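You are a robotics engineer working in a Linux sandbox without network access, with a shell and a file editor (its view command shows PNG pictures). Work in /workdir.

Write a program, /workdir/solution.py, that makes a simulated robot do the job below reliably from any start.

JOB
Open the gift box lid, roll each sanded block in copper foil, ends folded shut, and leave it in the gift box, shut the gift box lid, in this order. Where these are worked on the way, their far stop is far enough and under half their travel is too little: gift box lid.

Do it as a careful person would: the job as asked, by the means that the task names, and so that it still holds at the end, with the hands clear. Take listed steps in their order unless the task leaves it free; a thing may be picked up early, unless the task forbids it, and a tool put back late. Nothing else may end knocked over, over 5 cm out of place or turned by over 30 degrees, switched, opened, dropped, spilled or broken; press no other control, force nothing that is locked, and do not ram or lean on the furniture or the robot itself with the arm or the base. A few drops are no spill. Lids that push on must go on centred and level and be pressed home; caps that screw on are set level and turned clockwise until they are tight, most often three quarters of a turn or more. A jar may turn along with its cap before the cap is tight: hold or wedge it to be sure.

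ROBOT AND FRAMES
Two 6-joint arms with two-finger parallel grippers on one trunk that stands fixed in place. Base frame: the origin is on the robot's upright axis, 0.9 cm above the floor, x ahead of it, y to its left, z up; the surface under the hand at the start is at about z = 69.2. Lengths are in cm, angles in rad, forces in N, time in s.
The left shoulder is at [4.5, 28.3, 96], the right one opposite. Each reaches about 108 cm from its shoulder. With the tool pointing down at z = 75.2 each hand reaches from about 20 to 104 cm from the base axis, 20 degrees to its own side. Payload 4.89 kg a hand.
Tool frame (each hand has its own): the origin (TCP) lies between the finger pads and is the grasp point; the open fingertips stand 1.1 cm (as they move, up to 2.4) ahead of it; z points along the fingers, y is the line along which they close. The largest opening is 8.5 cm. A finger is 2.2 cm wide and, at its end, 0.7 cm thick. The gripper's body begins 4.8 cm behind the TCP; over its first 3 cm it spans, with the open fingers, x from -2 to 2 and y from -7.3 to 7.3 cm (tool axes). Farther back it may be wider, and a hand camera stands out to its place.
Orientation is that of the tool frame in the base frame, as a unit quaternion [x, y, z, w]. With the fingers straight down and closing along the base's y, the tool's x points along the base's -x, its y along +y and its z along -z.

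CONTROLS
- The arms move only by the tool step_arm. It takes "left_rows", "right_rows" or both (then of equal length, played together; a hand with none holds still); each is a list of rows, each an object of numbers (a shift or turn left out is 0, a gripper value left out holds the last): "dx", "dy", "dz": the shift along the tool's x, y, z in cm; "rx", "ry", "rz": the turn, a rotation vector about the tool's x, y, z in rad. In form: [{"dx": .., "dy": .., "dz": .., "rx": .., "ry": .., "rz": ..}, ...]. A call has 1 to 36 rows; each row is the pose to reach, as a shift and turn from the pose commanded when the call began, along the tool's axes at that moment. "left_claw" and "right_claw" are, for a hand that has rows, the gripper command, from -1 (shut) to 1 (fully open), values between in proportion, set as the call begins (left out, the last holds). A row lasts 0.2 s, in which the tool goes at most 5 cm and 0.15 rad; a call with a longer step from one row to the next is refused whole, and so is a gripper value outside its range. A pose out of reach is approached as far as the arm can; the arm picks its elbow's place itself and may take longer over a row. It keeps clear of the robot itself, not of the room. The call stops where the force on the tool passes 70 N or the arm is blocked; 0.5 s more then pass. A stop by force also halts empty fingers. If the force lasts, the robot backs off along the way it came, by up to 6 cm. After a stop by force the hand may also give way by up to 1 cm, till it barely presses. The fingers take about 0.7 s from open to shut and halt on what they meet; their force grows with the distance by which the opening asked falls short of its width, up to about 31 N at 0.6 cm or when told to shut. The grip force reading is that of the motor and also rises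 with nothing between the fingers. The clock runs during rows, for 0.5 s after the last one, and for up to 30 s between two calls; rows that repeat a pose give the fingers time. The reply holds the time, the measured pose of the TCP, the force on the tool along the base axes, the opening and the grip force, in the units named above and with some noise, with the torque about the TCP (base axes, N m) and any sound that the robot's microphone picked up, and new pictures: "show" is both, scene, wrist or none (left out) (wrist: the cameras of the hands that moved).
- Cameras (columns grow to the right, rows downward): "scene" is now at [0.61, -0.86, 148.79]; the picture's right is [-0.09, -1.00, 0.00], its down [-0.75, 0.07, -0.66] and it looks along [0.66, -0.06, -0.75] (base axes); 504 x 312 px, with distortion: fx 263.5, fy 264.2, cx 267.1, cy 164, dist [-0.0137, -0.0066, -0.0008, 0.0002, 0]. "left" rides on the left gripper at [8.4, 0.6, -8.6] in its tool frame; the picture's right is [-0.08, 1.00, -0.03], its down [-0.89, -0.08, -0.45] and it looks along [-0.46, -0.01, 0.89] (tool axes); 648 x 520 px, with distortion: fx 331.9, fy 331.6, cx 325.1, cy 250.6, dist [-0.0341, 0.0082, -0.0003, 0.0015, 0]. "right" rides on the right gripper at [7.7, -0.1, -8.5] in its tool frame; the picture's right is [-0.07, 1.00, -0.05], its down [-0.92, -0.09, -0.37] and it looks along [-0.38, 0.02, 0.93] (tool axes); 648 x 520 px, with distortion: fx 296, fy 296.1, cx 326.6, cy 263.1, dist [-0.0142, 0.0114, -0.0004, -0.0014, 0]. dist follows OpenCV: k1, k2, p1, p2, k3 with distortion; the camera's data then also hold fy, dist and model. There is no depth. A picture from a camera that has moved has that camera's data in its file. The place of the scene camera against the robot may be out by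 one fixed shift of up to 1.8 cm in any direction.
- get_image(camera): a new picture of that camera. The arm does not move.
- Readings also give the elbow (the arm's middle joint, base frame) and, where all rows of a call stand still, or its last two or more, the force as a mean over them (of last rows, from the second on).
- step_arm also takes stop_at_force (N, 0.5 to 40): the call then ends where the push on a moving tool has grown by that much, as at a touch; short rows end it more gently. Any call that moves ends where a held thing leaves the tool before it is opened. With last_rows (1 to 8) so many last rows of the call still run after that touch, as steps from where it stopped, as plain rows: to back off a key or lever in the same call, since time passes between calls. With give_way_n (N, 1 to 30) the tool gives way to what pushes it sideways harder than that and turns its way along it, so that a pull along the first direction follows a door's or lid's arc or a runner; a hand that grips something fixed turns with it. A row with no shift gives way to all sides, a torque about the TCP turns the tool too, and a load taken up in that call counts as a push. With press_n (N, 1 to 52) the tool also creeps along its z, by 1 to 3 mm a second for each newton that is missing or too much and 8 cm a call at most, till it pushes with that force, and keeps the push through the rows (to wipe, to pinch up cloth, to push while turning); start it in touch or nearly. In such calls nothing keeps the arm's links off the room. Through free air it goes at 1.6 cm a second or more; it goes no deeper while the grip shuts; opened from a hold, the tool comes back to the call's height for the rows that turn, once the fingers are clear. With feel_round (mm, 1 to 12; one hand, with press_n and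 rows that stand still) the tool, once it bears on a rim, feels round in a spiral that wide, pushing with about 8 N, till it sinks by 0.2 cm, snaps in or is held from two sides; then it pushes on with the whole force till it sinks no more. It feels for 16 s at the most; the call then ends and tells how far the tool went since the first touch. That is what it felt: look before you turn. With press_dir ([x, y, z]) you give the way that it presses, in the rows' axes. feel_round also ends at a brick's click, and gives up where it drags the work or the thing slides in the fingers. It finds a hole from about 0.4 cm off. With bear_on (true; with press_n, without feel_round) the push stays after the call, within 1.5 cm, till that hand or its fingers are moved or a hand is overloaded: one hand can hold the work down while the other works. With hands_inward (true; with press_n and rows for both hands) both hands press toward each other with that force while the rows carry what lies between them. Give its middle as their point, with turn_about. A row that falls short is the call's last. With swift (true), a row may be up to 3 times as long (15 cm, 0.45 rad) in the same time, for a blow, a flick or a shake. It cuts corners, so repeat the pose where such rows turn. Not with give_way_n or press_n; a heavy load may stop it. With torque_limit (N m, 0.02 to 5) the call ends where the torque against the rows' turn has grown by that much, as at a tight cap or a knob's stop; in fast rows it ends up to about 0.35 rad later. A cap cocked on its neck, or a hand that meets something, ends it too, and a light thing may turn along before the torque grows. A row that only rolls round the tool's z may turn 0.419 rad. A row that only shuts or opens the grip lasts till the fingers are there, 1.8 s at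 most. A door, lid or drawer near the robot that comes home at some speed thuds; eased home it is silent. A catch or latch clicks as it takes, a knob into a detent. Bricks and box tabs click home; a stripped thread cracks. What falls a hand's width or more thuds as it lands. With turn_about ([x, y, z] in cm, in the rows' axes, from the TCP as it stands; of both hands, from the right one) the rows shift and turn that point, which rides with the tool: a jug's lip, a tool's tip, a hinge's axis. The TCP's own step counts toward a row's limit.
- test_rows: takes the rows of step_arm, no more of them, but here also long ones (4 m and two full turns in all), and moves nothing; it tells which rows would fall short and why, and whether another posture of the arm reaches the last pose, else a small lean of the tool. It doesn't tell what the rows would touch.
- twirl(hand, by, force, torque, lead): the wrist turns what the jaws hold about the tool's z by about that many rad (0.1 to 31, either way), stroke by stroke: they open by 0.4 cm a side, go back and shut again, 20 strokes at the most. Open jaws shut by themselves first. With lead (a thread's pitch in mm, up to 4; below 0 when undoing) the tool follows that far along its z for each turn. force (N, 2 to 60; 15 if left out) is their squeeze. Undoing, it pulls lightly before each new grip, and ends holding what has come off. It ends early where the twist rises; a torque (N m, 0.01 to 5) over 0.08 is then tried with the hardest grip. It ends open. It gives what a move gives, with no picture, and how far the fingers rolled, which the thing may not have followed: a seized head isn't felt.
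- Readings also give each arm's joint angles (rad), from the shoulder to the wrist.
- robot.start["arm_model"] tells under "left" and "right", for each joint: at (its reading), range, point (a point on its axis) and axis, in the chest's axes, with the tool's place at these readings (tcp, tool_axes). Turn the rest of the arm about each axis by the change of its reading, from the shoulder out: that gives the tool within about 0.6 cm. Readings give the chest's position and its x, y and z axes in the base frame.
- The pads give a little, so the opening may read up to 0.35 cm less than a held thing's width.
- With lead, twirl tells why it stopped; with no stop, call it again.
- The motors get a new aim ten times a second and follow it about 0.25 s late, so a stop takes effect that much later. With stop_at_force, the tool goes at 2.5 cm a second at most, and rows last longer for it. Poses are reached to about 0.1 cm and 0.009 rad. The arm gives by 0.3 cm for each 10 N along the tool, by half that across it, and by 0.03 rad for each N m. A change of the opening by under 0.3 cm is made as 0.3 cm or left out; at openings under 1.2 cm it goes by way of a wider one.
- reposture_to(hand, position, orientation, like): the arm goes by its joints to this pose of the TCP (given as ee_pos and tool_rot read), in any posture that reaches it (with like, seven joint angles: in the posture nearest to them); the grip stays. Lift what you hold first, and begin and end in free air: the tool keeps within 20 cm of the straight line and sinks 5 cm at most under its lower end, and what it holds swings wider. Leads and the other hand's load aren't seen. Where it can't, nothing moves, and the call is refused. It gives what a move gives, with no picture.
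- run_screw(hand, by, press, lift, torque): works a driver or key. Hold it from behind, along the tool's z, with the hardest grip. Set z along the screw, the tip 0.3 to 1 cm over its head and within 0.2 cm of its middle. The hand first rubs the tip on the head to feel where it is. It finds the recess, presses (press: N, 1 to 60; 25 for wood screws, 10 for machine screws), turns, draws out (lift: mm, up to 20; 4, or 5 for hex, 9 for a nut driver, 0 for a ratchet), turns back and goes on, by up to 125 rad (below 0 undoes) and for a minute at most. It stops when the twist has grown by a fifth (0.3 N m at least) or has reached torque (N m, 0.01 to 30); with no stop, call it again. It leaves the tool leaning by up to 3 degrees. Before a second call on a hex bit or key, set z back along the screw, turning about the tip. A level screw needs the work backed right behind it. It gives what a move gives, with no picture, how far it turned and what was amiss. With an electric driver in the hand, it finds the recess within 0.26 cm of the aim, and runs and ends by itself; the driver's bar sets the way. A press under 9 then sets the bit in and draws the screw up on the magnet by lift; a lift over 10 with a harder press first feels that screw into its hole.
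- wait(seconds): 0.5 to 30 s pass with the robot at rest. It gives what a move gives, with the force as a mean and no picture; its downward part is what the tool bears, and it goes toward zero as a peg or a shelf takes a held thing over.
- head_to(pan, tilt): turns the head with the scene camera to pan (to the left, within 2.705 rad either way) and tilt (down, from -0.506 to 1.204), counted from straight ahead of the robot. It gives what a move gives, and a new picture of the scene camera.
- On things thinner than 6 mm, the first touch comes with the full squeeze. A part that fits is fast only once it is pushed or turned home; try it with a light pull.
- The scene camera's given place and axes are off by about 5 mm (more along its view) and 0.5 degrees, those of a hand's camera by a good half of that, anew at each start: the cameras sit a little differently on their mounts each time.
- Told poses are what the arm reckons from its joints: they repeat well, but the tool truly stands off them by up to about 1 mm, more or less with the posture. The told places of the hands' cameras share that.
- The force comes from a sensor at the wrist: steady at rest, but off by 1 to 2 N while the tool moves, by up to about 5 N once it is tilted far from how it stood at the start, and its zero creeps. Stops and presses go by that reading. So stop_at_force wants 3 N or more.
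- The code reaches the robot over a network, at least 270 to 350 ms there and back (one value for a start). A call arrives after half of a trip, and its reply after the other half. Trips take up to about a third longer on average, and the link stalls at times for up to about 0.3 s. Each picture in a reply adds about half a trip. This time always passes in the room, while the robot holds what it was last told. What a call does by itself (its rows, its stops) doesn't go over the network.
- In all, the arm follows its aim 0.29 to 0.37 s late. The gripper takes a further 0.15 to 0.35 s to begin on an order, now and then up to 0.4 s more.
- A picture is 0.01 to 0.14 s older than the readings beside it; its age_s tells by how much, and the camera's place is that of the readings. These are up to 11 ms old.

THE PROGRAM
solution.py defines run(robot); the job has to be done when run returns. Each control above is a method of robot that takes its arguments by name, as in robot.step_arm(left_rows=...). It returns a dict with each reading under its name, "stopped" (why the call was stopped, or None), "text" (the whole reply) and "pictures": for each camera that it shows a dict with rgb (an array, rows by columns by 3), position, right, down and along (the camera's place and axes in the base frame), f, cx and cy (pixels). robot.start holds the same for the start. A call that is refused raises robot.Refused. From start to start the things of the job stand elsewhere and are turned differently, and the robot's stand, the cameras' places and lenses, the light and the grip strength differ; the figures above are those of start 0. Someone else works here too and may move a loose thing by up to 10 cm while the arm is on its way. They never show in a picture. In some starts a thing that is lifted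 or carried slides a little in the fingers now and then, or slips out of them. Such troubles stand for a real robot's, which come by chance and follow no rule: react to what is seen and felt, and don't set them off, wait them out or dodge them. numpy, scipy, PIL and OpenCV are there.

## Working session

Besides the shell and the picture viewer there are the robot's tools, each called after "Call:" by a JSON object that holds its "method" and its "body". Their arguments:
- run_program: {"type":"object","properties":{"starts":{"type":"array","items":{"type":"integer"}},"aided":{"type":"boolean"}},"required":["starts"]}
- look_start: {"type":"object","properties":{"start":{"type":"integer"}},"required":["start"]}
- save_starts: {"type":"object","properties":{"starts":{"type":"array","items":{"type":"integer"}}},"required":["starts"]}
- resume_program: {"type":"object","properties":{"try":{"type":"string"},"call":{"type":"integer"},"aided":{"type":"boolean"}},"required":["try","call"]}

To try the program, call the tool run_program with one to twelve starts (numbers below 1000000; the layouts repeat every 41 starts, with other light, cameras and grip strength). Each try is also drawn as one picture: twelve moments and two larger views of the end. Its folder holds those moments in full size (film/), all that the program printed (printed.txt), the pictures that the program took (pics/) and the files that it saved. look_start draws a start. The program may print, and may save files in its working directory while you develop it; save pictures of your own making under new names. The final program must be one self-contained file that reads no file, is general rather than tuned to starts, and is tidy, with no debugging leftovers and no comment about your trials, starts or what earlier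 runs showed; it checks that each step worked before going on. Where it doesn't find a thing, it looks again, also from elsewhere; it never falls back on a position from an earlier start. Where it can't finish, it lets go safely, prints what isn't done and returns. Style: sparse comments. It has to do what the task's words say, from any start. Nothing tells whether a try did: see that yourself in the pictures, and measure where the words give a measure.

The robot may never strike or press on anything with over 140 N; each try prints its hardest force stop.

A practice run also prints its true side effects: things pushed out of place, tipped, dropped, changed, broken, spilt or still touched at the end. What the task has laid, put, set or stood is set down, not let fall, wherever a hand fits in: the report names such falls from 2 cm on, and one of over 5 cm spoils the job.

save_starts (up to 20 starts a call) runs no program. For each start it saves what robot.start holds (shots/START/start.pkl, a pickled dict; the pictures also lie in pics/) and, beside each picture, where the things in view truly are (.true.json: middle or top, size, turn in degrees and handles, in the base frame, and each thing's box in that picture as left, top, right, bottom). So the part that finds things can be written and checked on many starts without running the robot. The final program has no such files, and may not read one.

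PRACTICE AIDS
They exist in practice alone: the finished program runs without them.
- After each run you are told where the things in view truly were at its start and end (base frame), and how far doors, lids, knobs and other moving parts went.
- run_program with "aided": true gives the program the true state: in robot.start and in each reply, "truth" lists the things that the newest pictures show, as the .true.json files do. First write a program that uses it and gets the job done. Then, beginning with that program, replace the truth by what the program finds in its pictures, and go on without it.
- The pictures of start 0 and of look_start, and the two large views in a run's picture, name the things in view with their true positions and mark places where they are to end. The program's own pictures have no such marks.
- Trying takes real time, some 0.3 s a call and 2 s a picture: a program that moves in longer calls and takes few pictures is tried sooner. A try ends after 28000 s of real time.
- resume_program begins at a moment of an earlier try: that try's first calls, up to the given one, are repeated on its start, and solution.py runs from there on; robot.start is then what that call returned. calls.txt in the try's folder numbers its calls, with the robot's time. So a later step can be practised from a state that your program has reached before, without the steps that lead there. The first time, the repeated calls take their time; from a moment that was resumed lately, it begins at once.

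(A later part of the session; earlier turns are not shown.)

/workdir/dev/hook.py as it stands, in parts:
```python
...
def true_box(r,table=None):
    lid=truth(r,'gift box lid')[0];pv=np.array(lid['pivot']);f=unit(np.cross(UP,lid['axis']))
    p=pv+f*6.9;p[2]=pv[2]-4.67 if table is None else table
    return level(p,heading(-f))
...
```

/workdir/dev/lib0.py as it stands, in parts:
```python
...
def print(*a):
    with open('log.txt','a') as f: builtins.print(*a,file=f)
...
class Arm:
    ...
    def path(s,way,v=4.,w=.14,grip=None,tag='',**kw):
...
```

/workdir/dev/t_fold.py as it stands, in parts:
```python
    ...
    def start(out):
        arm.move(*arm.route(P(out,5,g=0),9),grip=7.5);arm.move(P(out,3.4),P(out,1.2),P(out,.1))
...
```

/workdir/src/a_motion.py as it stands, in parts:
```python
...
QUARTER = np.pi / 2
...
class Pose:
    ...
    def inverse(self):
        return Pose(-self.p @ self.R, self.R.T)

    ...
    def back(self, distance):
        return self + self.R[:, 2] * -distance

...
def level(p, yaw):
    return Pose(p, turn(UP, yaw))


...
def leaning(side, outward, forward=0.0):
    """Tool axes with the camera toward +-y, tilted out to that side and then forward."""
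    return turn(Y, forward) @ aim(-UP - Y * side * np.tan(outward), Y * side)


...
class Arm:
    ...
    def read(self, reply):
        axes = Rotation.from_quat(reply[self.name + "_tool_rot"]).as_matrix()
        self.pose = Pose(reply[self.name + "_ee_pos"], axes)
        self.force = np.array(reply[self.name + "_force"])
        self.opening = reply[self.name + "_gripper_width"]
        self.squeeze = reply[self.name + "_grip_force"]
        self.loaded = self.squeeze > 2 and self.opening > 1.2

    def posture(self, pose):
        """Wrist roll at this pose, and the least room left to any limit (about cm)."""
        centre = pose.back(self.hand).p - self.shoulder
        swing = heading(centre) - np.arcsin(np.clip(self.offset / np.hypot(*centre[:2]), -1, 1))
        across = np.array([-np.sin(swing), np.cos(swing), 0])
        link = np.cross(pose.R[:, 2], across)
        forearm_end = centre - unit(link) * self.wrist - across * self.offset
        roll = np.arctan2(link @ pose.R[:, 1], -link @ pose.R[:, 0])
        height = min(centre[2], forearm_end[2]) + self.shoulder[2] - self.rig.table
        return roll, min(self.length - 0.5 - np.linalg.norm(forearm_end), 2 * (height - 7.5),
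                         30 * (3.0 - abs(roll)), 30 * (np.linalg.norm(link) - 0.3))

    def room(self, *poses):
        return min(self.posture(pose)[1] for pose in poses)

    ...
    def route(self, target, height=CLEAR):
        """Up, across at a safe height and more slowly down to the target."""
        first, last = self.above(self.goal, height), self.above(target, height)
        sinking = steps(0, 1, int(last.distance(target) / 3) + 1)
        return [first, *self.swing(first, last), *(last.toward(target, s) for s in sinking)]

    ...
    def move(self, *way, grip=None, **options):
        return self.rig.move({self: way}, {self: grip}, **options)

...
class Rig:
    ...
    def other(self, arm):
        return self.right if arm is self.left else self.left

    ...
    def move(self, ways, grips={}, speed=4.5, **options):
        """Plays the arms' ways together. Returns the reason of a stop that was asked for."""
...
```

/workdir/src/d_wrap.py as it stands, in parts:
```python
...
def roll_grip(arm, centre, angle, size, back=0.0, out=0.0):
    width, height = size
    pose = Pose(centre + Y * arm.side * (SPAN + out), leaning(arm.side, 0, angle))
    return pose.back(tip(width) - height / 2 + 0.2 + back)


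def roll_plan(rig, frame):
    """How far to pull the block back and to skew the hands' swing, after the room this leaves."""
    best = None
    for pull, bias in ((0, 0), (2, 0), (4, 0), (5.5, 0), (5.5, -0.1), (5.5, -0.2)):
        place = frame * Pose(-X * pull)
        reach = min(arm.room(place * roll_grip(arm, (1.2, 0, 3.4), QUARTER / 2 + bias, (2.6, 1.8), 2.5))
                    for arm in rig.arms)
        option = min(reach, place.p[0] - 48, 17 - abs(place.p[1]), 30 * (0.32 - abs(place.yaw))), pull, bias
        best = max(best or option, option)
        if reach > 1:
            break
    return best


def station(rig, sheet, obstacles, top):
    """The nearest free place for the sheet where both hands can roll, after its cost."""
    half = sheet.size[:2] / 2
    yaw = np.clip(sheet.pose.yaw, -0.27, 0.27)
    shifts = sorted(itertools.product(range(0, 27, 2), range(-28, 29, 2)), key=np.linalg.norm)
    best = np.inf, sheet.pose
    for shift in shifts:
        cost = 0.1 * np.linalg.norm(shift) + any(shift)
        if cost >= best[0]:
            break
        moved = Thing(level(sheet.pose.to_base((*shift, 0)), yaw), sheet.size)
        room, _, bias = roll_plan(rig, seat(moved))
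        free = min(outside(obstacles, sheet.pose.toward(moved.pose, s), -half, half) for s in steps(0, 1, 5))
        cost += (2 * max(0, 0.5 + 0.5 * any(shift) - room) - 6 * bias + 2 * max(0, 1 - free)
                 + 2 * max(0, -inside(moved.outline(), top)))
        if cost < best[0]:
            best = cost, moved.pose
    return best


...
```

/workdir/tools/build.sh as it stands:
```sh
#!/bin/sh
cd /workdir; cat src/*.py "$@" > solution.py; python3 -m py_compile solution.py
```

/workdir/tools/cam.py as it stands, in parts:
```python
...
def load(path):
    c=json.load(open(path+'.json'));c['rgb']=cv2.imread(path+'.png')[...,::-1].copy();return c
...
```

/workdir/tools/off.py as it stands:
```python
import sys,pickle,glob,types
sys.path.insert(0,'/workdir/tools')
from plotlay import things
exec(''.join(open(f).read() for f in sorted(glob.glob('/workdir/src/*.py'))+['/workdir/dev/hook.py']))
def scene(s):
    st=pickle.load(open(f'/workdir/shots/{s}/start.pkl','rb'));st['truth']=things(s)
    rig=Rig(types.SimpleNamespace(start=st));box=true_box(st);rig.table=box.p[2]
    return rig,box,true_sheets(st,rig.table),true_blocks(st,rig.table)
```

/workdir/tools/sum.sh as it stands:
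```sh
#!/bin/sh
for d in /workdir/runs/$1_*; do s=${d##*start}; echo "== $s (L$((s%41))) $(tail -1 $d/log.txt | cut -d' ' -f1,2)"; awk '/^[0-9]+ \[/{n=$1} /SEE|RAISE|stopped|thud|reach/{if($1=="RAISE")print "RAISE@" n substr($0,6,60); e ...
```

```bash
cd /workdir && cp -r src /tmp/src_067; grep -h -B2 -A2 "passed its limit" runs/067_*/log.txt | grep -v RAISE | cut -c1-200; tools/sum.sh 067 | cut -c1-700
```

```text
SEE box40l off0.7 st1 sc71 f0.12 
255 [676] press_lid L14 p[83.54 3.84 80.18] f[0 -0 1] w0.0 g21
256 [682] press_lid L36 p[83.51 3.85 78.14] f[0 -0 1] w0.0 g21 heard: click stops so far: 1, the hardest at 70 N stopped in row 26 (left hand): the force on the tool passed its limit at 70 N (the read
257 [685] withdraw L9 p[83.53 3.83 90.22] f[0 -1 0] w0.0 g21 stops so far: 1, the hardest at 70 N
258 [687] withdraw R5 p[59.99 -21.96 90.28] f[-0 0 -0] w0.0 g21 stops so far: 1, the hardest at 70 N
--
SEE box38r  st1 sc81 f0.12 
266 [776] press_lid L18 p[83.06 14.53 80.82] f[0 0 0] w0.0 g19 R18 p[59.99 -21.94 87.82] f[0 0 1] w8.47 g0
267 [781] press_lid L36 p[83.03 14.54 78.73] f[-0 -0 1] w0.0 g15 heard: click stops so far: 1, the hardest at 70 N stopped in row 22 (left hand): the force on the tool passed its limit at 70 N (the re
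268 [784] withdraw L9 p[82.95 14.57 90.87] f[0 0 -0] w0.0 g18 stops so far: 1, the hardest at 70 N
269 [787] withdraw R6 p[59.98 -21.94 90.86] f[0 0 0] w8.47 g0 stops so far: 1, the hardest at 70 N
--
SEE box38l  st1 sc98 f0.03 
255 [682] press_lid L14 p[70.77 10.17 80.5 ] f[0 -0 -1] w0.0 g31
256 [688] press_lid L36 p[70.76 10.15 78.35] f[-1 0 2] w0.0 g31 heard: click stops so far: 1, the hardest at 70 N stopped in row 23 (left hand): the force on the tool passed its limit at 70 N (the rea
257 [691] withdraw L9 p[70.74 10.18 90.45] f[0 0 -0] w0.0 g31 stops so far: 1, the hardest at 70 N
258 [693] withdraw R5 p[60.04 -22.06 90.45] f[0 0 -0] w0.0 g32 stops so far: 1, the hardest at 70 N
== 2051 (L1) 263 [736]
box11l off3.3 st0 sc113 f0.00;box12l st0 sc111 f0.00;box13l st2 sc141 f0.00;flap 0.0;tube19l [4.1 19.];tube20l [3.4 13.5];flap 0.09;flap 0.0;box23l st2 sc144 f0.00;box24l st2 sc140 f0.18;flap 0.0;tube30r [3.7 19.1];211 [591] fold_end stopped in row 1 (left hand): the held thing left the tool; the commanded pose is now the m;tube31r off0.8 [2.8 14.7];flap 0.0;flap 0.32;box34r st2 sc142 f0.17;box35r st2 sc146 f0.33;box36l st1 sc103 f0.10;box37l st0 sc108 f0.13;
== 2052 (L2) 254 [684]
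box11l off3.9 st0 sc98 f0.00;box12l st2 sc122 f0.00;flap 0.0;tube18l [3.1 19.];tube19l off0.7 [2.9 14.9];flap 0.62;flap 0.16;box22l st2 sc121 f0.00;box23l st2 sc120 f0.17;flap 0.0;tube31l [3.3 19.1];tube32l [2.6 11.9];flap 0.01;flap 0.15;box35l st2 sc121 f0.17;box36l st2 sc124 f0.30;box37l st1 sc94 f0.07;box38l st0 sc102 f0.09;
== 2053 (L3) 276 [739]
box12l off6.5 st0 sc96 f0.00;box13r st0 sc105 f0.00;box14r st2 sc140 f0.00;flap 0.0;tube22r [3.1 19.2];tube23r [2.9 15.1];flap 0.38;flap 0.34;box26r st2 sc139 f0.00;box27r st2 sc138 f0.15;flap 0.0;tube33l [3.4 18.9];239 [629] fold_end stopped in row 4 (right hand): the held thing left the tool; the commanded pose is now the ;tube34l off1.1 [2.7 14.1];flap 0.36;flap 0.13;box37l st2 sc113 f0.19;box38r st2 sc141 f0.31;box39l st1 sc65 f0.07;box40l st0 sc73 f0.06;
== 2054 (L4) 262 [696]
box11r off1.1 st0 sc74 f0.00;box13r st0 sc76 f0.00;box14r st2 sc94 f0.00;flap 0.0;tube20r [4.1 19.];tube21r [3. 14.1];flap 0.08;flap 0.02;box27l st2 sc113 f0.00;box28l st2 sc128 f0.23;flap 0.0;tube34l [4.3 19.];tube35l [3.1 13.1];flap 0.14;flap 0.03;box38l st2 sc109 f0.23;box39l st2 sc121 f0.44;box40l off0.7 st1 sc71 f0.12;256 [682] press_lid stopped in row 26 (left hand): the force on the tool passed its limit at 70 N (the reading;RAISE@256 stopped in row 26 (left hand): the force on the tool passed;box41l st0 sc79 f0.12;
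== 2055 (L5) 273 [797]
box11r off1.4 st0 sc89 f0.00;box12r st0 sc88 f0.00;box13r st2 sc86 f0.00;flap 0.0;tube19r [4.7 19.4];132 [385] fold_end stopped in row 4 (right hand): the held thing left the tool; the commanded pose is now the ;tube20r [3.3 13.7];flap 0.0;flap 0.0;box23r st2 sc87 f0.00;box24r st2 sc85 f0.28;flap 0.0;tube32r [3.7 18.9];236 [690] fold_end stopped in row 1 (right hand): the held thing left the tool; the commanded pose is now the ;tube33r [3.2 13.3];flap 0.08;flap 0.0;box36r st2 sc85 f0.29;box37r st2 sc90 f0.49;box38r st1 sc81 f0.12;267 [781] press_lid stopped in row 22 (left hand): the force on the tool passed its limit at 70 N (the reading;RAISE@267 stopped in row 22 (left hand): the force on
== 2057 (L7) 271 [732]
box12l off9.6 st0 sc101 f0.00;box13l st0 sc96 f0.00;box14l st2 sc129 f0.00;sheet17r off1.1;flap 0.0;tube22r [4.4 18.7];tube23r [2.9 13.3];flap 0.01;flap 0.05;box26r st2 sc127 f0.00;box27r st2 sc122 f0.21;flap 0.0;tube33l [4. 18.8];234 [630] fold_end stopped in row 4 (right hand): the held thing left the tool; the commanded pose is now the ;tube34l [2.7 12.4];flap 0.07;flap 0.12;box37l st2 sc126 f0.20;box38l st2 sc127 f0.39;box39r off0.7 st1 sc87 f0.14;box40l st0 sc88 f0.13;
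== 2059 (L9) 267 [715]
box11l off2.8 st0 sc108 f0.00;box12l st0 sc110 f0.00;box13l st2 sc143 f0.00;flap 0.0;tube19r [4.1 19.];113 [314] fold_end stopped in row 4 (left hand): the held thing left the tool; the commanded pose is now the m;tube20r [3.1 13.9];flap 0.0;flap 0.05;box23l st2 sc144 f0.00;box24l st2 sc142 f0.19;flap 0.0;tube32l [4.1 19.1];231 [617] fold_end stopped in row 1 (right hand): the held thing left the tool; the commanded pose is now the ;tube33l [3.4 13.7];flap 0.05;flap 0.0;box36l st2 sc141 f0.19;box37l st2 sc144 f0.37;box38l st1 sc103 f0.10;box39l st0 sc111 f0.11;
== 2060 (L10) 276 [759]
box11l off1.0 st0 sc95 f0.00;box12l st0 sc94 f0.00;box13l st2 sc137 f0.00;flap 0.0;tube19l [3.9 19.];126 [353] fold_end stopped in row 4 (right hand): the held thing left the tool; the commanded pose is now the ;tube20l [2.9 13.4];flap 0.03;flap 0.05;box23l st2 sc133 f0.00;box24l st2 sc136 f0.18;flap 0.0;195 [529] hand_over stopped in row 4 (left hand): the held thing left the tool; the commanded pose is now the ;RAISE@197 the block is not in the hand;tube32l [4.6 19.];tube33l [3.8 13.5];flap 0.0;flap 0.0;box36l st2 sc140 f0.18;box37l st2 sc140 f0.37;box38l st1 sc77 f0.08;box39l st0 sc84 f0.07;
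== 2062 (L12) 262 [701]
box11l off2.2 st0 sc94 f0.00;box12r st0 sc96 f0.00;box13r st2 sc116 f0.00;flap 0.0;tube19r [4. 19.1];tube20r [3.2 13.1];flap 0.0;flap 0.0;box23r st2 sc118 f0.00;box24r st2 sc117 f0.16;flap 0.0;tube32l [3.9 18.9];tube33l [3.1 13.1];flap 0.14;flap 0.0;box36l st2 sc130 f0.17;box37l st2 sc133 f0.33;box38l st1 sc98 f0.03;256 [688] press_lid stopped in row 23 (left hand): the force on the tool passed its limit at 70 N (the reading;RAISE@256 stopped in row 23 (left hand): the force on the tool passed;box39l st0 sc103 f0.05;
== 2064 (L14) RAISE a
box11r off0.8 st0 sc105 f0.00;box12r st0 sc114 f0.00;box13r st2 sc156 f0.00;flap 0.0;tube19r [3.7 19.2];tube20r [3.9 13.6];flap 0.07;flap 0.0;box23r st2 sc154 f0.00;box24r st2 sc155 f0.17;flap 0.0;185 [500] hand_over L24 p[50.38 -14.27 73.95] f[-0 -1 -0] w1.87 g11 R24 p[43.32 -30.67 78.62] f[0 -1 0] w5.65 ;RAISE@185 a pose is out of reach;188 [507] withdraw R9 p[42.75 -30.54 79.28] f[-1 -1 -1] w6.84 g0 right hand out of reach, approached as far as;RAISE@188 a pose is out of reach;194 [520] hand_over L16 p[51.57 -14.59 74.5] f[-0 -1 0] w1.87 g7 R16 p[43.24 -30.78 78.58] f[-1 -2 -0] w5.65 g;RAISE@194 a pose is out of reach;197 [528] withdraw R9 p[42.7 -30.64 79.13] f[-1 -1 -0] w6.84 g0 right h
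== 2068 (L18) 257 [689]
box12r off6.3 st0 sc107 f0.00;box13r st0 sc82 f0.00;box14r st2 sc110 f0.00;flap 0.0;tube20l [4.6 18.6];tube21l [3.1 13.1];flap 0.04;flap 0.0;box24l st2 sc121 f0.00;box25l st2 sc116 f0.22;flap 0.0;tube31r [4.1 19.1];tube32r [2.8 13.6];flap 0.1;flap 0.19;box35r st2 sc110 f0.21;box36r st2 sc110 f0.42;box37r st1 sc70 f0.05;box38l st0 sc78 f0.07;
== 2069 (L19) 265 [732]
box11l off0.8 st0 sc110 f0.00;box12l st0 sc108 f0.00;box13r st2 sc107 f0.00;flap 0.0;tube19l [3.6 19.3];tube20l [2.7 12.3];flap 0.05;flap 0.33;box23l st2 sc144 f0.00;box24l st2 sc144 f0.15;flap 0.0;tube30l [3.3 18.6];tube31l off0.7 [2.5 13.5];flap 0.66;flap 0.0;box34l st2 sc142 f0.15;box35l st2 sc143 f0.30;box36l st1 sc98 f0.05;box37l st0 sc106 f0.05;
```

```bash
cd /workdir && tail -62 runs/067_start2064/log.txt | cut -c1-170; ls runs/067_start2064; cat tools/tubes.py
```

```text
159 [422] set_down R26 p[50.47 -16.98 78.86] f[0 -0 0] w2.66 g19
160 [426] set_down R12 p[50.5 -16.98 73.01] f[1 0 0] w2.66 g19
161 [428] set_down R6 p[50.48 -16.98 81.08] f[-1 -1 -0] w3.64 g0
162 [432] look R13 p[53.55 -17.57 88.21] f[-0 0 -0] w8.5 g0
163 [0] picture
see sheet27r   
164 [0] picture
see block28r   
165 [436] raise_flap R8 p[43.15 -15.61 71.87] f[-0 -0 1] w8.5 g0
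166 [438] raise_flap R10 p[43.15 -15.65 71.24] f[0 -0 1] w8.53 g0 touch8
167 [440] raise_flap R5 p[44.51 -15.85 71.25] f[0 0 -1] w8.5 g0
168 [447] raise_flap L28 p[59.45 -18.51 73.19] f[-0 0 1] w0.0 g16
169 [449] raise_flap L10 p[59.47 -18.49 72.84] f[0 -1 2] w0.0 g16 touch7
170 [450] raise_flap L1 p[59.47 -18.49 72.83] f[0 -1 4] w0.0 g15
171 [457] raise_flap R30 p[48.05 -16.53 78.1 ] f[0 0 -0] w8.5 g0
172 [459] raise_flap L5 p[61.9 -4.77 84.83] f[-0 -0 1] w0.0 g16 R5 p[48.04 -16.55 79.96] f[0 0 0] w8.5 g0
173 [465] look L24 p[59.93 21.97 87.22] f[-0 -1 -1] w0.0 g16 R24 p[46.9 -16.37 88.18] f[0 0 0] w8.5 g0
174 [0] picture
SEE flap 0.0
175 [469] take R14 p[50.49 -19.65 75.9 ] f[0 -0 1] w7.99 g0
176 [471] take R3 p[50.48 -19.64 72.76] f[-0 -0 1] w7.99 g0
177 [473] clasp R1 p[50.48 -19.64 72.79] f[0 0 1] w2.77 g8
178 [475] take R3 p[48.54 -19.3 72.97] f[0 -0 -1] w2.77 g8
179 [480] smooth_flap L18 p[48.61 -17.27 78.31] f[-0 1 -2] w8.5 g0 R18 p[50.89 -19.65 74.73] f[1 1 -0] w2.77 g8
180 [482] smooth_flap L9 p[51.5 -17.76 75.26] f[-0 0 -0] w8.5 g0
181 [485] smooth_flap L10 p[46.01 -16.81 81.26] f[1 1 -1] w8.5 g0
182 [490] hand_over L20 p[49.82 -14.23 74.48] f[0 0 -1] w4.79 g0 R20 p[50.9 -19.63 74.73] f[1 1 -0] w2.77 g8
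183 [493] clasp L1 p[49.73 -14.21 74.5 ] f[0 0 -1] w1.91 g12
184 [496] hand_over R10 p[52.2 -32.26 78.21] f[1 1 1] w3.96 g0
185 [500] hand_over L24 p[50.38 -14.27 73.95] f[-0 -1 -0] w1.87 g11 R24 p[43.32 -30.67 78.62] f[0 -1 0] w5.65 g0 right hand out of reach, approached as far as the arm can
RAISE a pose is out of reach
186 [502] withdraw L4 p[50.6 -14.4 73.23] f[-0 -2 0] w1.87 g11 touch4
187 [505] withdraw L11 p[51.24 -14.42 90.21] f[1 -2 0] w3.1 g0
188 [507] withdraw R9 p[42.75 -30.54 79.28] f[-1 -1 -1] w6.84 g0 right hand out of reach, approached as far as the arm can: row 4 (row 4: the arm would meet the robot's b
RAISE a pose is out of reach
189 [510] take L9 p[49.47 -14.17 75.88] f[0 -0 0] w8.06 g0 R9 p[48.03 -38.25 83.24] f[-0 -0 -0] w6.84 g0
190 [512] take L2 p[49.49 -14.18 72.95] f[-0 -1 1] w8.06 g0
191 [514] clasp L1 p[49.51 -14.17 72.93] f[0 -1 -0] w2.38 g0
192 [515] clasp L1 p[49.51 -14.17 72.93] f[0 -1 0] w2.09 g0
193 [517] clasp L1 p[49.51 -14.17 72.93] f[-0 -0 -0] w1.87 g7
194 [520] hand_over L16 p[51.57 -14.59 74.5 ] f[-0 -1 0] w1.87 g7 R16 p[43.24 -30.78 78.58] f[-1 -2 -0] w5.65 g0 right hand out of reach, approached as far as the arm can
RAISE a pose is out of reach
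195 [523] withdraw L5 p[51.58 -14.6 72.96] f[0 -2 2] w1.87 g6 touch5
196 [526] withdraw L10 p[53.71 -14.92 86.23] f[-1 -1 -0] w3.1 g0
197 [528] withdraw R9 p[42.7 -30.64 79.13] f[-1 -1 -0] w6.84 g0 right hand out of reach, approached as far as the arm can: row 4 (row 4: the arm would meet the robot's bo
RAISE a pose is out of reach
198 [532] take L13 p[49.39 -14.23 75.9 ] f[0 -1 0] w8.06 g0 R13 p[48 -38.22 83.26] f[-1 0 0] w6.84 g0
199 [533] take L3 p[49.46 -14.18 72.9 ] f[-0 -1 -0] w8.06 g0
200 [535] clasp L1 p[49.47 -14.17 72.89] f[0 -1 -0] w2.38 g0
201 [537] clasp L1 p[49.47 -14.17 72.89] f[-0 -1 -0] w1.94 g2
202 [538] clasp L1 p[49.47 -14.17 72.9 ] f[-0 -1 -0] w1.94 g8
203 [541] hand_over L16 p[51.56 -14.51 74.48] f[-0 -1 0] w1.87 g6 R16 p[43.28 -30.68 78.57] f[-1 -1 -1] w5.65 g0 right hand out of reach, approached as far as the arm can
RAISE a pose is out of reach
204 [543] withdraw L5 p[51.61 -14.53 72.97] f[0 -2 2] w1.87 g6 touch5
205 [546] withdraw L10 p[53.64 -14.96 86.22] f[0 -1 0] w3.1 g0
206 [549] withdraw R9 p[42.72 -30.61 79.13] f[-0 -2 -0] w6.84 g0 right hand out of reach, approached as far as the arm can: row 4 (row 4: the arm would meet the robot's b
RAISE a pose is out of reach
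RAISE the block cannot be rolled
207 [551] withdraw L6 p[54.59 -15.02 87.23] f[-0 -1 1] w4.28 g0 left hand out of reach, approached as far as the arm can: row 5 (row 5: joint 3 at its end (1 is at the sh
RAISE a pose is out of reach
208 [553] withdraw R9 p[42.76 -30.61 79.11] f[0 -1 -0] w8.03 g0 right hand out of reach, approached as far as the arm can: row 4 (row 4: the arm would meet the robot's bo
RAISE a pose is out of reach
calls.txt
film
film.png
log.txt
pics
printed.txt
s01_cal.pkl
s01_cal.png
s02_cal.pkl
s02_cal.png
s03_cal.pkl
s03_cal.png
s04_cal.pkl
s04_cal.png
s05_cal.pkl
s05_cal.png
s06_cal.pkl
s06_cal.png
s07_sheet.pkl
s07_sheet.png
s08_sheet.pkl
s08_sheet.png
s09_block.pkl
s09_block.png
s10_block.pkl
s10_block.png
s11_box.pkl
s11_box.png
s12_box.pkl
s12_box.png
s13_box.pkl
s13_box.png
s14_sheet.pkl
s14_sheet.png
s15_block.pkl
s15_block.png
s16_sheet.pkl
s16_sheet.png
s17_block.pkl
s17_block.png
s18_flap.pkl
s18_flap.png
s19_tube.pkl
s19_tube.png
s20_tube.pkl
s20_tube.png
s21_flap.pkl
s21_flap.png
s22_flap.pkl
s22_flap.png
s23_box.pkl
s23_box.png
s24_box.pkl
s24_box.png
s25_sheet.pkl
s25_sheet.png
s26_block.pkl
s26_block.png
s27_sheet.pkl
s27_sheet.png
s28_block.pkl
s28_block.png
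s29_flap.pkl
s29_flap.png
solution.py
# tubes.py NNN [tags] : rectified crops, one row per start
import sys;sys.path.insert(0,'/workdir/tools')
from data import *
tags=(sys.argv[2] if len(sys.argv)>2 else 'flap,tube').split(',');rows={}
for tag in tags:
    for f,c,T,pt in wrist(tag,sys.argv[1]):
        v=View(c,pt);G=grid(pt+UP*2,12,.125)[56:137][::-1,::-1]
        im=np.dstack([v.sample(c['rgb'][...,k],G) for k in(2,1,0)]);im=np.ascontiguousarray((255*(im/np.percentile(im,97)).clip(0,1)**.7).astype(np.uint8))
        cv2.putText(im,f[9:].split('_')[0],(2,10),0,.35,(255,0,0));rows.setdefault(f.split('/')[0],[]).append((f,im))
R=[[i for _,i in sorted(r,key=lambda a:a[0])][:10] for _,r in sorted(rows.items())];n=max(map(len,R))
cv2.imwrite('/tmp/m.png',np.vstack([np.hstack(r+[r[0]*0]*(n-len(r))) for r in R]))
```

```bash
cd /workdir && cat dev/t_reach.py; grep -h "would meet" runs/067_start2064/log.txt | head -1; head -c 1500 runs/052_*/log.txt | head -20; python3 tools/tubes.py 067 tube; python3 - <<'E'
import cv2,numpy as np
m=cv2.imread('/tmp/m.png');h=m.shape[0]//2
cv2.imwrite('/tmp/m.png',np.hstack([m[:h],m[h:]]))
E
```

```text
def run(robot):
    rig=Rig(robot);rig.table=true_box(robot.start).p[2];V=START//41
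    rig.both(lambda a:a.route(Pose((52,a.side*16,rig.table+14),leaning(a.side,0))))
    first=True
    def test(F):
        nonlocal first
        call={}
        for a in rig.arms:
            G=lambda b,s:F*Pose((0,a.side*s,3),leaning(a.side,0,b*a.side)).back(1.8)
            q=QUARTER/2
            own=[a.goal.inverse()*p for p in (G(0,14),G(q,14),G(q,2.6),G(q,14),G(0,14),G(-q,14),G(-q,2.6))]
            call[a.name+'_rows']=[dict(zip(("dx","dy","dz","rx","ry","rz"),map(float,[*p.p,*Rotation.from_matrix(p.R).as_rotvec()]))) for p in own]
        try: t=robot.test_rows(**call)['text']
        except robot.Refused as e: t='REF '+str(e)
        return t
    yaw=[0,-.6,.95,.25,-.25][V]
    for y in(0,14,30,-14):
        for x in(28,33,38,43,50,62,72):
            log(yaw,x,y,test(level((x,y,rig.table),yaw)).replace('\n',' | '))
185 [500] hand_over L24 p[50.38 -14.27 73.95] f[-0 -1 -0] w1.87 g11 R24 p[43.32 -30.67 78.62] f[0 -1 0] w5.65 g0 right hand out of reach, approached as far as the arm can: row 12 (row 12: the arm would meet the robot's body; short by 0.5 cm and 0.07 rad)
==> runs/052_start4/log.txt <==
0 28 0 left hand would fall short: row 6, 7 (row 6: the arm would meet the robot's body; short by 0.3 cm and 0.209 rad; no clear posture reaches the last pose from here; it does with the tool turned by [0.0, 0.262, 0.0] rad about the base axes) | right hand would fall short: row 2, 3, 4, 5 (row 2: the arm would meet the robot's body; short by 0.3 cm and 0.209 rad; another posture of the arm reaches the last pose)
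0 33 0 left hand would fall short: row 7 (row 7: the arm would meet the robot's body; short by 8.9 cm and 0.017 rad; another posture of the arm reaches the last pose) | right hand would fall short: row 3, 4 (row 3: the arm would meet the robot's body; short by 9.5 cm and 0.017 rad; another posture of the arm reaches the last pose)
0 38 0 left hand would fall short: row 7 (row 7: the arm would meet the robot's body; short by 10.1 cm and 0.017 rad; another posture of the arm reaches the last pose) | right hand would fall short: row 3, 4 (row 3: the arm would meet the robot's body; short by 10.5 cm and 0.017 rad; another posture of the arm reaches the last pose)
0 43 0 left hand would fall short: row 7 (row 7: the arm would meet the robot's body; short by 10.3 cm and 0.017 rad; another posture of the arm reaches the last pose) | right hand would fall short: row 3, 4 (row 3: the arm would meet the robot's body; short by 10.6 cm and 0.017 rad; another posture of the arm reaches the last pose)
0 50 0 every row is in reach
0 62 0 every row is in reach
0 72 0 left hand would
==> runs/052_start45/log.txt <==
-0.6 28 0 left hand would fall short: row 6, 7 (row 6: the arm would meet the robot's body; short by 0.2 cm and 0.122 rad; no clear posture reaches the last pose from here; it does with the tool turned by [0.14, 0.209, 0.0] rad about the base axes) | right hand would fall short: row 1, 2, 3, 4, 5, 6 (row 1: the arm would meet the robot's body; short by 3.4 cm and 0.07 rad; another posture of the arm reaches the last pose)
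-0.6 33 0 left hand would fall short: row 7 (row 7: the arm would meet the robot's body; short by 11.4 cm and 0.035 rad; no clear posture reaches the last pose from here; it does with the tool turned by [0.14, 0.209, 0.0] rad about the base axes) | right hand would fall short: row 2, 3, 4, 5 (row 2: the arm would meet the robot's body; short by 0.8 cm and 0.436 rad; another posture of the arm reaches the last pose)
-0.6 38 0 left hand would fall short: row 7 (row 7: the arm would meet the robot's body; short by 3.9 cm and 0.0 rad; no clear posture reaches the last pose from here; it does with the tool turned by [0.14, 0.209, 0.0] rad about the base axes)
-0.6 43 0 every row is in reach
-0.6 50 0 every row is in reach
-0.6 62 0 every row is in reach
-0.6 72 0 left hand would fall short: row 2, 3, 4, 5 (row 2: joint 3 at its end (1 is at the shoulder); short by 0.7 cm and 0.314 rad; another posture of the arm reaches the last pose)
-0.6 28 14 left hand would fall short: row 6, 7 (row 6: the arm would meet the robot's body; short by 1.0 cm and 0.576 rad; no cle
==> runs/052_start86/log.txt <==
0.95 28 0 left hand would fall short: row 1, 2, 4, 5, 6, 7 (row 1: the arm would meet the robot's body; short by 6.0 cm and 0.157 rad; no clear posture reaches the last pose from here; it does with the tool turned by [-0.209, 0.157, 0.0] rad about the base axes) | right hand would fall short: row 3, 4 (row 3: the arm would meet the robot's body; short by 9.1 cm and 0.0 rad; no clear posture reaches the last pose from here; it does with the tool turned by [0.209, -0.157, 0.0] rad about the base axes)
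0.95 33 0 left hand would fall short: row 6, 7 (row 6: the arm would meet the robot's body; short by 1.4 cm and 0.82 rad; another posture of the arm reaches the last pose) | right hand would fall short: row 3 (row 3: the arm would meet the robot's body; short by 2.9 cm and 0.0 rad; no clear posture reaches the last pose from here; it does with the tool turned by [0.209, -0.157, 0.0] rad about the base axes)
```

View /tmp/m.png

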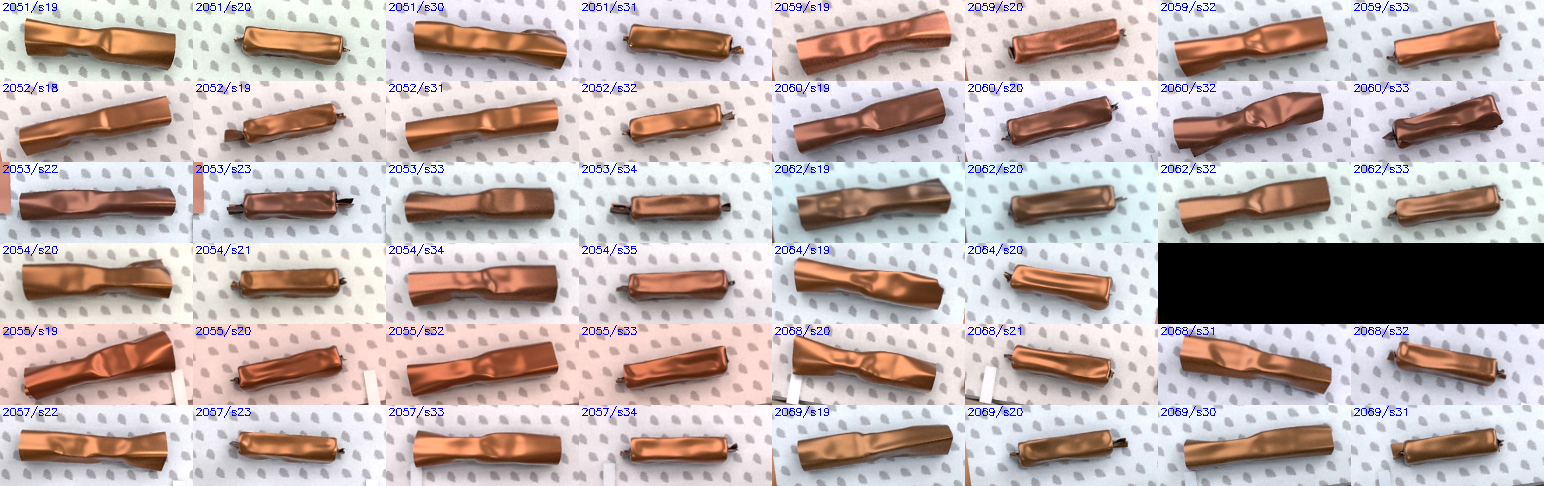

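```bash
cd /workdir && cat > dev/t_reach2.py <<'E'
import pickle
def run(robot):
    rig=Rig(robot);rig.table=true_box(robot.start).p[2];out=[]
    for a in rig.arms:
        o=rig.other(a)
        rig.move({o:o.route(Pose((50,o.side*50,rig.table+25),leaning(o.side,0))),a:a.route(Pose((58,a.side*16,rig.table+10),leaning(a.side,0)))})
        for lean,yaw,z,y in itertools.product((-.785,-.6,-1),(-.3,0,.3),(4,9,18),(-12,-4,4,12,20,26,32,38)):
            if lean!=-.785 and (yaw or z!=9): continue
            P=[level((x,a.side*y,rig.table+z),a.side*yaw)*Pose((0,0,0),leaning(a.side,0,lean)) for x in np.arange(60,27,-1.)]
            own=[a.goal.inverse()*p for p in P]
            try: t=robot.test_rows(**{a.name+'_rows':[dict(zip(("dx","dy","dz","rx","ry","rz"),map(float,[*p.p,*Rotation.from_matrix(p.R).as_rotvec()]))) for p in own]})['text']
            except robot.Refused as e: t='REF '+str(e)
            out.append((a.name,lean,yaw,z,y,t,[(p.p,p.R) for p in P]))
    pickle.dump((out,{k:v for k,v in robot.start.items() if k!='pictures'},rig.table),open('reach.pkl','wb'))
E
tools/build.sh dev/hook.py dev/t_reach2.py
```

```text
(no output)
```

Call:
{"method": "run_program", "body": {"starts": [14], "aided": true}}

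```text
start 14: the program ran to its end; ended at 68 s after 178 calls; force stops 0; side effects: none; picture: runs/068_start14/film.png
truly, at the start (base frame, cm): gift box lid middle [75.3, -16.2, 75.5], turned to -0.0 degrees (shut 0.0, open 175.0); gift box top [75.4, -16.2, 70.4], turned -113.0 degrees; copper foil sheet middle [57.5, 5.1, 70.2], its own corners [[50.9, 16.0, 70.4], [47.5, -2.7, 70.4], [64.1, -5.8, 70.4], [67.6, 12.9, 70.4]], 100% lying open; copper foil sheet middle [53.4, -17.5, 70.2], its own corners [[46.8, -6.6, 70.4], [43.3, -25.3, 70.4], [60.0, -28.4, 70.4], [63.5, -9.8, 70.4]], 100% lying open; sanded block middle [80.6, 13.7, 71.0], turned 64.0 degrees; sanded block middle [69.1, -33.7, 71.0], turned 71.0 degrees; gift box middle [75.2, -16.2, 72.4], turned -113.0 degrees
truly, at the end (base frame, cm): gift box lid middle [75.3, -16.2, 75.5], turned to -0.0 degrees (shut 0.0, open 175.0); gift box top [75.4, -16.2, 70.4], turned -113.0 degrees; copper foil sheet middle [57.5, 5.1, 70.2], its own corners [[50.9, 16.0, 70.4], [47.5, -2.7, 70.4], [64.1, -5.8, 70.4], [67.6, 12.9, 70.4]], 100% lying open; copper foil sheet middle [53.4, -17.5, 70.2], its own corners [[46.8, -6.6, 70.4], [43.3, -25.3, 70.4], [60.0, -28.4, 70.4], [63.5, -9.8, 70.4]], 100% lying open; sanded block middle [80.6, 13.7, 71.0], turned 64.0 degrees; sanded block middle [69.1, -33.7, 71.0], turned 71.0 degrees; gift box middle [75.2, -16.2, 72.4], turned -113.0 degrees
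truly, parts that move: gift box lid turns from 0 (shut) to 175 (open) degrees: -0 at the start, -0 to -0 on the way, -0 at the end
```

```bash
cd /workdir && cat > tools/reachfit.py <<'E'
import sys;sys.path.insert(0,'/workdir/tools')
from off import *
import pickle,re
out,start,table=pickle.load(open('/workdir/runs/068_start14/reach.pkl','rb'))
rig=Rig(types.SimpleNamespace(start=start));rig.table=table
a=rig.left;print(a.shoulder,a.offset,rig.right.offset,a.length,a.wrist,a.hand)
rows={}
for name,lean,yaw,z,y,t,P in out:
    a=getattr(rig,name);m=re.search(r'\(row (\d+): (.{12})',t)
    if not m: rows.setdefault((name,lean,yaw,z),[]).append('   --      ');continue
    pose=Pose(*P[int(m[1])-1])
    c=pose.back(a.hand).p-a.shoulder
    rows.setdefault((name,lean,yaw,z),[]).append(f"{pose.p[0]:.0f}{m[2][0]}/{np.hypot(*c[:2]):4.1f}/{a.room(pose):3.0f}")
for k,v in rows.items(): print(*[str(x)[:5].ljust(5) for x in k],*v)
E
python3 tools/reachfit.py
```

```text
[ 6.01 42.02 96.  ] -13.399683153625125 13.394485946173871 81.70607601445612 10.008088000000003 24.206686
left  -0.78 -0.3  4     40t/52.0/ 15 41t/45.0/ 14 42t/38.4/ 14 42t/31.8/ 13 43t/26.7/ 13 47t/27.0/ 14 49t/27.1/ 15 49t/26.7/ 16
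left  -0.78 -0.3  9        --          --          --       30t/26.1/ 20 41t/25.2/ 21 45t/25.2/ 20 47t/25.1/ 18 48t/25.7/ 16
left  -0.78 -0.3  18       --          --          --       28t/25.6/ 19 41t/25.2/ 21 45t/25.2/ 20 47t/25.1/ 18 48t/25.7/ 16
left  -0.78 0     4        --          --       41t/42.0/ 16 43t/36.0/ 15 43t/29.7/ 14 44t/26.3/ 13 48t/26.8/ 13 50t/27.2/ 14
left  -0.78 0     9        --          --          --          --       36t/25.5/ 19 42t/24.8/ 21 46t/25.0/ 21 48t/25.2/ 20
left  -0.78 0     18       --          --          --          --       36t/25.5/ 19 42t/24.8/ 21 46t/25.0/ 21 48t/25.2/ 20
left  -0.78 0.3   4        --          --          --          --       42t/33.5/ 16 43t/29.5/ 15 44t/26.4/ 14 47t/26.3/ 13
left  -0.78 0.3   9     33t/60.0/ 12    --          --          --          --       36t/25.1/ 17 43t/25.6/ 20 46t/25.3/ 21
left  -0.78 0.3   18       --          --          --          --          --       37t/25.7/ 18 42t/24.8/ 20 45t/24.4/ 21
left  -0.6  0     9        --          --          --          --       34t/26.3/ 20 40t/25.9/ 21 43t/25.4/ 21 45t/25.6/ 20
left  -1    0     9        --       43t/48.9/ 13 44t/41.9/ 15 45t/35.3/ 13 46t/29.5/ 13 46t/25.3/ 12 50t/25.7/ 12 51t/24.9/ 13
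right -0.78 -0.3  4     40t/52.0/ 15 41t/45.0/ 14 42t/38.3/ 14 43t/32.4/ 13 43t/26.7/ 13 47t/27.0/ 14 49t/27.1/ 15 49t/26.7/ 16
right -0.78 -0.3  9        --          --          --       30t/26.1/ 20 41t/25.2/ 21 45t/25.1/ 20 47t/25.1/ 18 48t/25.7/ 16
right -0.78 -0.3  18       --          --          --       29t/25.8/ 19 41t/25.2/ 21 45t/25.1/ 20 47t/25.1/ 18 48t/25.7/ 16
right -0.78 0     4        --          --       41t/42.0/ 16 43t/36.0/ 15 44t/30.3/ 14 44t/26.3/ 13 48t/26.8/ 13 50t/27.2/ 14
right -0.78 0     9        --          --          --          --       36t/25.5/ 19 43t/25.5/ 21 47t/25.9/ 21 48t/25.2/ 20
right -0.78 0     18       --          --          --          --       36t/25.5/ 19 42t/24.7/ 21 46t/25.0/ 21 48t/25.2/ 20
right -0.78 0.3   4        --          --          --          --       42t/33.4/ 16 43t/29.5/ 15 44t/26.4/ 14 47t/26.3/ 13
right -0.78 0.3   9     32t/59.8/ 12    --          --          --          --       37t/25.6/ 18 43t/25.5/ 20 46t/25.3/ 21
right -0.78 0.3   18       --          --          --          --          --       38t/26.2/ 18 43t/25.5/ 20 45t/24.4/ 21
right -0.6  0     9        --          --          --          --       34t/26.2/ 20 40t/25.9/ 21 43t/25.4/ 21 45t/25.6/ 20
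right -1    0     9        --       43t/48.9/ 13 45t/42.3/ 14 45t/35.3/ 13 46t/29.5/ 13 46t/25.3/ 12 50t/25.6/ 12 51t/24.9/ 13
```

```bash
cd /workdir && python3 - <<'E'
p='/workdir/src/a_motion.py';s=open(p).read()
s=s.replace("""        return roll, min(self.length - 0.5 - np.linalg.norm(forearm_end), 2 * (height - 7.5),
""","""        off_body = min(np.hypot(*centre[:2]) - 27, max(forearm_end[0] - 15, forearm_end[2] + 7))
        return roll, min(self.length - 0.5 - np.linalg.norm(forearm_end), 2 * (height - 7.5), off_body,
""")
open(p,'w').write(s)
p='/workdir/src/d_wrap.py';s=open(p).read()
a=s.index("def roll_plan(");b=s.index("def station(")
s=s[:a]+'''def roll_plan(rig, frame):
    """How far to pull the block back and to skew the hands' swing, after the room this leaves."""
    best = None
    for pull, bias in ((0, 0), (2, 0), (4, 0), (5.5, 0), (5.5, -0.1), (5.5, -0.2)):
        place = frame * Pose(-X * pull)
        far, near = (min(arm.room(place * roll_grip(arm, (1.2, 0, 3), angle + bias, (2.6, 1.8), *offsets))
                         for arm in rig.arms for offsets in extremes)
                     for angle, extremes in ((QUARTER / 2, [(2.8, 0)]), (-QUARTER / 2, [(1, 0), (5, 12)])))
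        option = min(far, near, 17 - abs(place.p[1]), 30 * (0.32 - abs(place.yaw))), pull, bias
        best = max(best or option, option)
        if far > min(near, 1):
            break
    return best


'''+s[b:]
open(p,'w').write(s)
E
tools/build.sh dev/hook.py dev/spy.py; python3 tools/dry.py $(seq 0 40) | sed 's/carry\[[^>]*>/>/' | cut -c1-150
```

```text
0 669 >[76.  5.]-0.2 {}
1 679 >[79.  1.]0.0 {}
2 660 slide10 {'box_hand_over': -0.9}
3 714 >[ 87. -10.]0.0 slide2 {}
4 656 >[87.  4.]0.0 {}
5 703 >[87. 15.]0.0 slide16 {}
6 726 >[ 82. -11.]0.2 slide0 slide4 {}
7 668 >[86. -1.]0.0 {}
8 701 >[82. 12.]0.0 slide8 {}
9 690 >[76. 20.]0.0 slide8 {}
10 681 >[74. 14.]0.0 slide14 {}
11 732 >[80. 18.]0.0 slide0 slide8 {}
12 680 >[75. 10.]-0.1 slide6 {}
13 732 >[ 86. -12.]0.0 slide0 slide8 {}
14 688 >[ 75. -16.]-0.2 slide4 {}
15 684 >[ 76. -10.]0.0 slide4 {}
16 705 >[69.  4.]0.0 slide12 slide15 {}
17 671 >[84.  4.]0.0 {}
18 670 >[85. -0.]0.0 {}
19 713 >[85.  4.]0.0 slide4 {}
20 682 >[76.  7.]0.1 slide8 {}
21 696 >[86.  5.]0.0 {}
22 663 >[82. 16.]0.0 {}
23 658 >[77.  1.]0.0 {}
24 707 >[68. -2.]-0.2 slide10 slide12 {'box_hand_over': -0.3}
25 683 >[84.  9.]0.0 {}
26 671 slide12 {}
27 685 >[79. 11.]0.0 slide4 {}
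28 681 >[87. -1.]0.0 {}
29 695 >[ 87. -20.]0.0 slide18 {}
30 677 >[87.  5.]0.0 {}
31 673 >[76.  0.]0.0 {}
32 664 >[85.  8.]0.0 {}
33 701 >[ 77. -17.]0.0 {}
34 689 >[87.  1.]0.0 slide10 {}
35 704 >[66.  8.]0.0 slide12 slide14 {'box_hand_over': -0.6}
36 662 >[75.  7.]0.0 {}
37 714 >[85. 19.]0.0 slide10 {}
38 697 >[88. -2.]0.0 {'lower_lid': -0.2}
39 678 >[85.  8.]0.0 slide2 {}
40 662 slide14 {'box_hand_over': -0.8}
{'pic': 23, 'feel_table': 9, 'look': 128, 'carry_box': 25, 'open_lid': 17, 'undo_catch': 32, 'lay_down': 19, 'pick_up': 43, 'set_down': 40, 'raise_fla
```

```bash
cd /workdir && sed -n '/^190 /,/^212 /p' runs/067_start2060/log.txt | cut -c1-200; for d in runs/067_*; do echo -n "${d##*start} pick:"; grep -c "pick_up" $d/log.txt | tr '\n' ' '; grep "SEE block\|SEE sheet" $d/log.txt | tr '\n' ';'; grep "clasp" $d/log.txt | sed 's/.* w//; s/ g/\//' | tr '\n' ' '; echo; done | cut -c1-260; cat tools/off.py
```

```text
190 [512] hand_over L20 p[51.49 18.19 74.29] f[-0 -0 -0] w2.86 g12 R20 p[50.82 12.66 73.98] f[-0 -0 -0] w4.83 g0
191 [515] clasp R1 p[50.81 12.65 74.09] f[-1 -1 0] w1.84 g16
192 [518] hand_over L10 p[51.93 30.75 77.87] f[1 -1 -1] w4.05 g0
193 [524] hand_over L24 p[49.21 17.64 74.27] f[-1 2 1] w5.71 g0 R24 p[52.56 13.14 74.09] f[0 -0 0] w1.73 g17
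194 [526] clasp L1 p[49.1 17.62 74.18] f[-7 1 1] w2.69 g16
195 [529] hand_over R10 p[52.82 13.14 74.34] f[1 0 0] w3.13 g0 stopped in row 4 (left hand): the held thing left the tool; the commanded pose is now the measured one
196 [530] hand_over R1 p[52.56 13.11 74.09] f[0 0 0] w3.13 g0
197 [533] hand_over R10 p[59.01 2.32 77.55] f[0 0 0] w3.13 g0
RAISE the block is not in the hand
198 [537] withdraw L11 p[47.15 17.07 89.82] f[-2 2 -0] w3.6 g0
199 [540] withdraw R10 p[61.03 2.92 89.81] f[-0 -0 0] w4.32 g0
200 [545] take L17 p[47.99 36.51 82.85] f[-0 0 -0] w3.6 g0 R17 p[50.51 12.59 75.51] f[0 -0 1] w7.99 g0
201 [546] take R3 p[50.49 12.63 72.38] f[0 -0 -0] w7.99 g0
202 [552] clasp R1 p[50.5 12.63 72.4 ] f[-0 0 0] w2.41 g0
203 [558] clasp R1 p[50.5 12.63 72.4 ] f[-0 0 0] w2.01 g0
204 [560] clasp R1 p[50.5 12.63 72.4 ] f[0 -0 0] w1.84 g3
205 [561] clasp R1 p[50.5 12.63 72.41] f[0 0 0] w1.8 g15
206 [565] hand_over L16 p[49.19 17.62 74.35] f[-2 2 1] w5.81 g0 R16 p[52.58 13.14 74.03] f[0 -1 -0] w1.77 g14
207 [568] clasp L1 p[49.17 17.6 74.31] f[-1 1 1] w2.92 g23
208 [571] hand_over R10 p[58.96 2.33 77.48] f[-0 -0 -0] w3.09 g0
209 [577] hand_over L24 p[51.6 18.21 73.43] f[1 0 -1] w2.92 g24 R24 p[50.76 12.71 73.26] f[-1 -0 3] w4.9 g0
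210 [579] clasp R1 p[50.74 12.7 73.11] f[-0 -0 0] w1.84 g17
211 [583] hand_over L10 p[51.94 30.79 76.94] f[-0 -0 -0] w4.05 g0
212 [588] hand_over L21 p[49.15 17.62 73.51] f[-3 2 3] w5.71 g0 R21 p[52.52 13.1 73.03] f[-0 -0 0] w1.8 g16
2051 pick:16 2.63/18 2.69/11 1.88/15 2.8/15 1.93/15 2.8/15 2.8/15 2.8/17 2.8/15 2.63/17 2.69/10 1.88/15 2.8/15 1.93/16 2.8/15 2.8/15 2.8/15 2.8/15 
2052 pick:16 2.44/27 2.48/18 1.96/26 2.6/26 2.0/27 2.6/26 2.6/27 2.6/27 2.6/27 2.44/26 2.48/18 1.96/26 2.6/27 2.0/26 2.6/26 2.6/26 2.6/26 2.6/27 
2053 pick:16 2.44/18 2.48/9 1.81/11 2.59/18 1.85/11 2.59/18 2.59/18 2.59/18 2.59/18 2.44/18 2.48/9 1.81/11 2.59/16 1.85/12 2.59/15 2.59/16 2.59/16 2.59/16 
2054 pick:16 2.59/17 2.69/10 1.93/15 2.8/15 1.96/15 2.8/16 2.76/16 2.8/15 2.8/15 2.59/18 2.69/10 1.93/15 2.8/15 1.96/16 2.8/15 2.8/15 2.8/16 2.8/15 
2055 pick:16 2.76/20 2.8/10 1.85/9 2.9/15 1.89/12 2.9/15 2.9/14 2.9/15 2.9/15 2.76/20 2.8/9 1.85/10 2.9/15 1.89/12 2.9/14 2.9/15 2.9/15 2.9/14 
2057 pick:20 SEE sheet17r off1.1  ;2.65/21 2.65/22 2.69/17 1.81/16 2.79/22 1.85/17 2.79/26 2.79/26 2.79/26 2.79/22 2.65/21 2.69/17 1.85/14 2.79/26 1.85/18 2.79/26 2.79/26 2.79/26 2.79/26 
2059 pick:17 2.81/18 2.85/10 2.01/14 2.96/14 2.05/19 2.96/14 2.96/14 2.96/14 2.96/14 2.81/19 2.85/7 2.05/16 2.96/14 2.05/19 2.96/14 2.96/13 2.96/14 2.96/14 
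2060 pick:16 2.79/18 2.86/12 1.8/15 2.96/23 1.84/17 2.96/23 2.96/23 2.96/23 2.96/23 2.79/20 2.86/12 1.84/16 2.69/16 2.41/0 2.01/0 1.84/3 1.8/15 2.92/23 1.84/17 2.92/23 2.96/24 2.96/23 2.96/24 
2062 pick:16 2.76/19 2.81/16 1.97/17 2.93/20 1.97/20 2.95/20 2.93/21 2.93/20 2.93/20 2.76/18 2.81/15 1.92/19 2.93/21 1.97/18 2.93/20 2.93/22 2.93/22 2.93/19 
2064 pick:12 2.66/20 2.77/8 1.87/13 2.88/17 1.91/16 2.88/16 2.88/16 2.88/16 2.88/16 2.66/19 2.77/8 1.91/12 2.38/0 2.09/0 1.87/7 2.38/0 1.94/2 1.94/8 
2068 pick:16 2.67/20 2.73/10 1.91/15 2.84/17 1.97/19 2.84/19 2.84/18 2.84/17 2.84/19 2.67/19 2.73/10 1.91/15 2.84/19 1.97/20 2.84/19 2.84/20 2.84/20 2.84/20 
2069 pick:16 2.5/21 2.56/9 1.79/9 2.69/13 1.82/11 2.69/13 2.69/13 2.69/13 2.69/13 2.5/21 2.56/9 1.79/8 2.62/13 1.82/11 2.69/13 2.69/13 2.69/13 2.69/13 
import sys,pickle,glob,types
sys.path.insert(0,'/workdir/tools')
from plotlay import things
exec(''.join(open(f).read() for f in sorted(glob.glob('/workdir/src/*.py'))+['/workdir/dev/hook.py']))
def scene(s):
    st=pickle.load(open(f'/workdir/shots/{s}/start.pkl','rb'));st['truth']=things(s)
    rig=Rig(types.SimpleNamespace(start=st));box=true_box(st);rig.table=box.p[2]
    return rig,box,true_sheets(st,rig.table),true_blocks(st,rig.table)
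```

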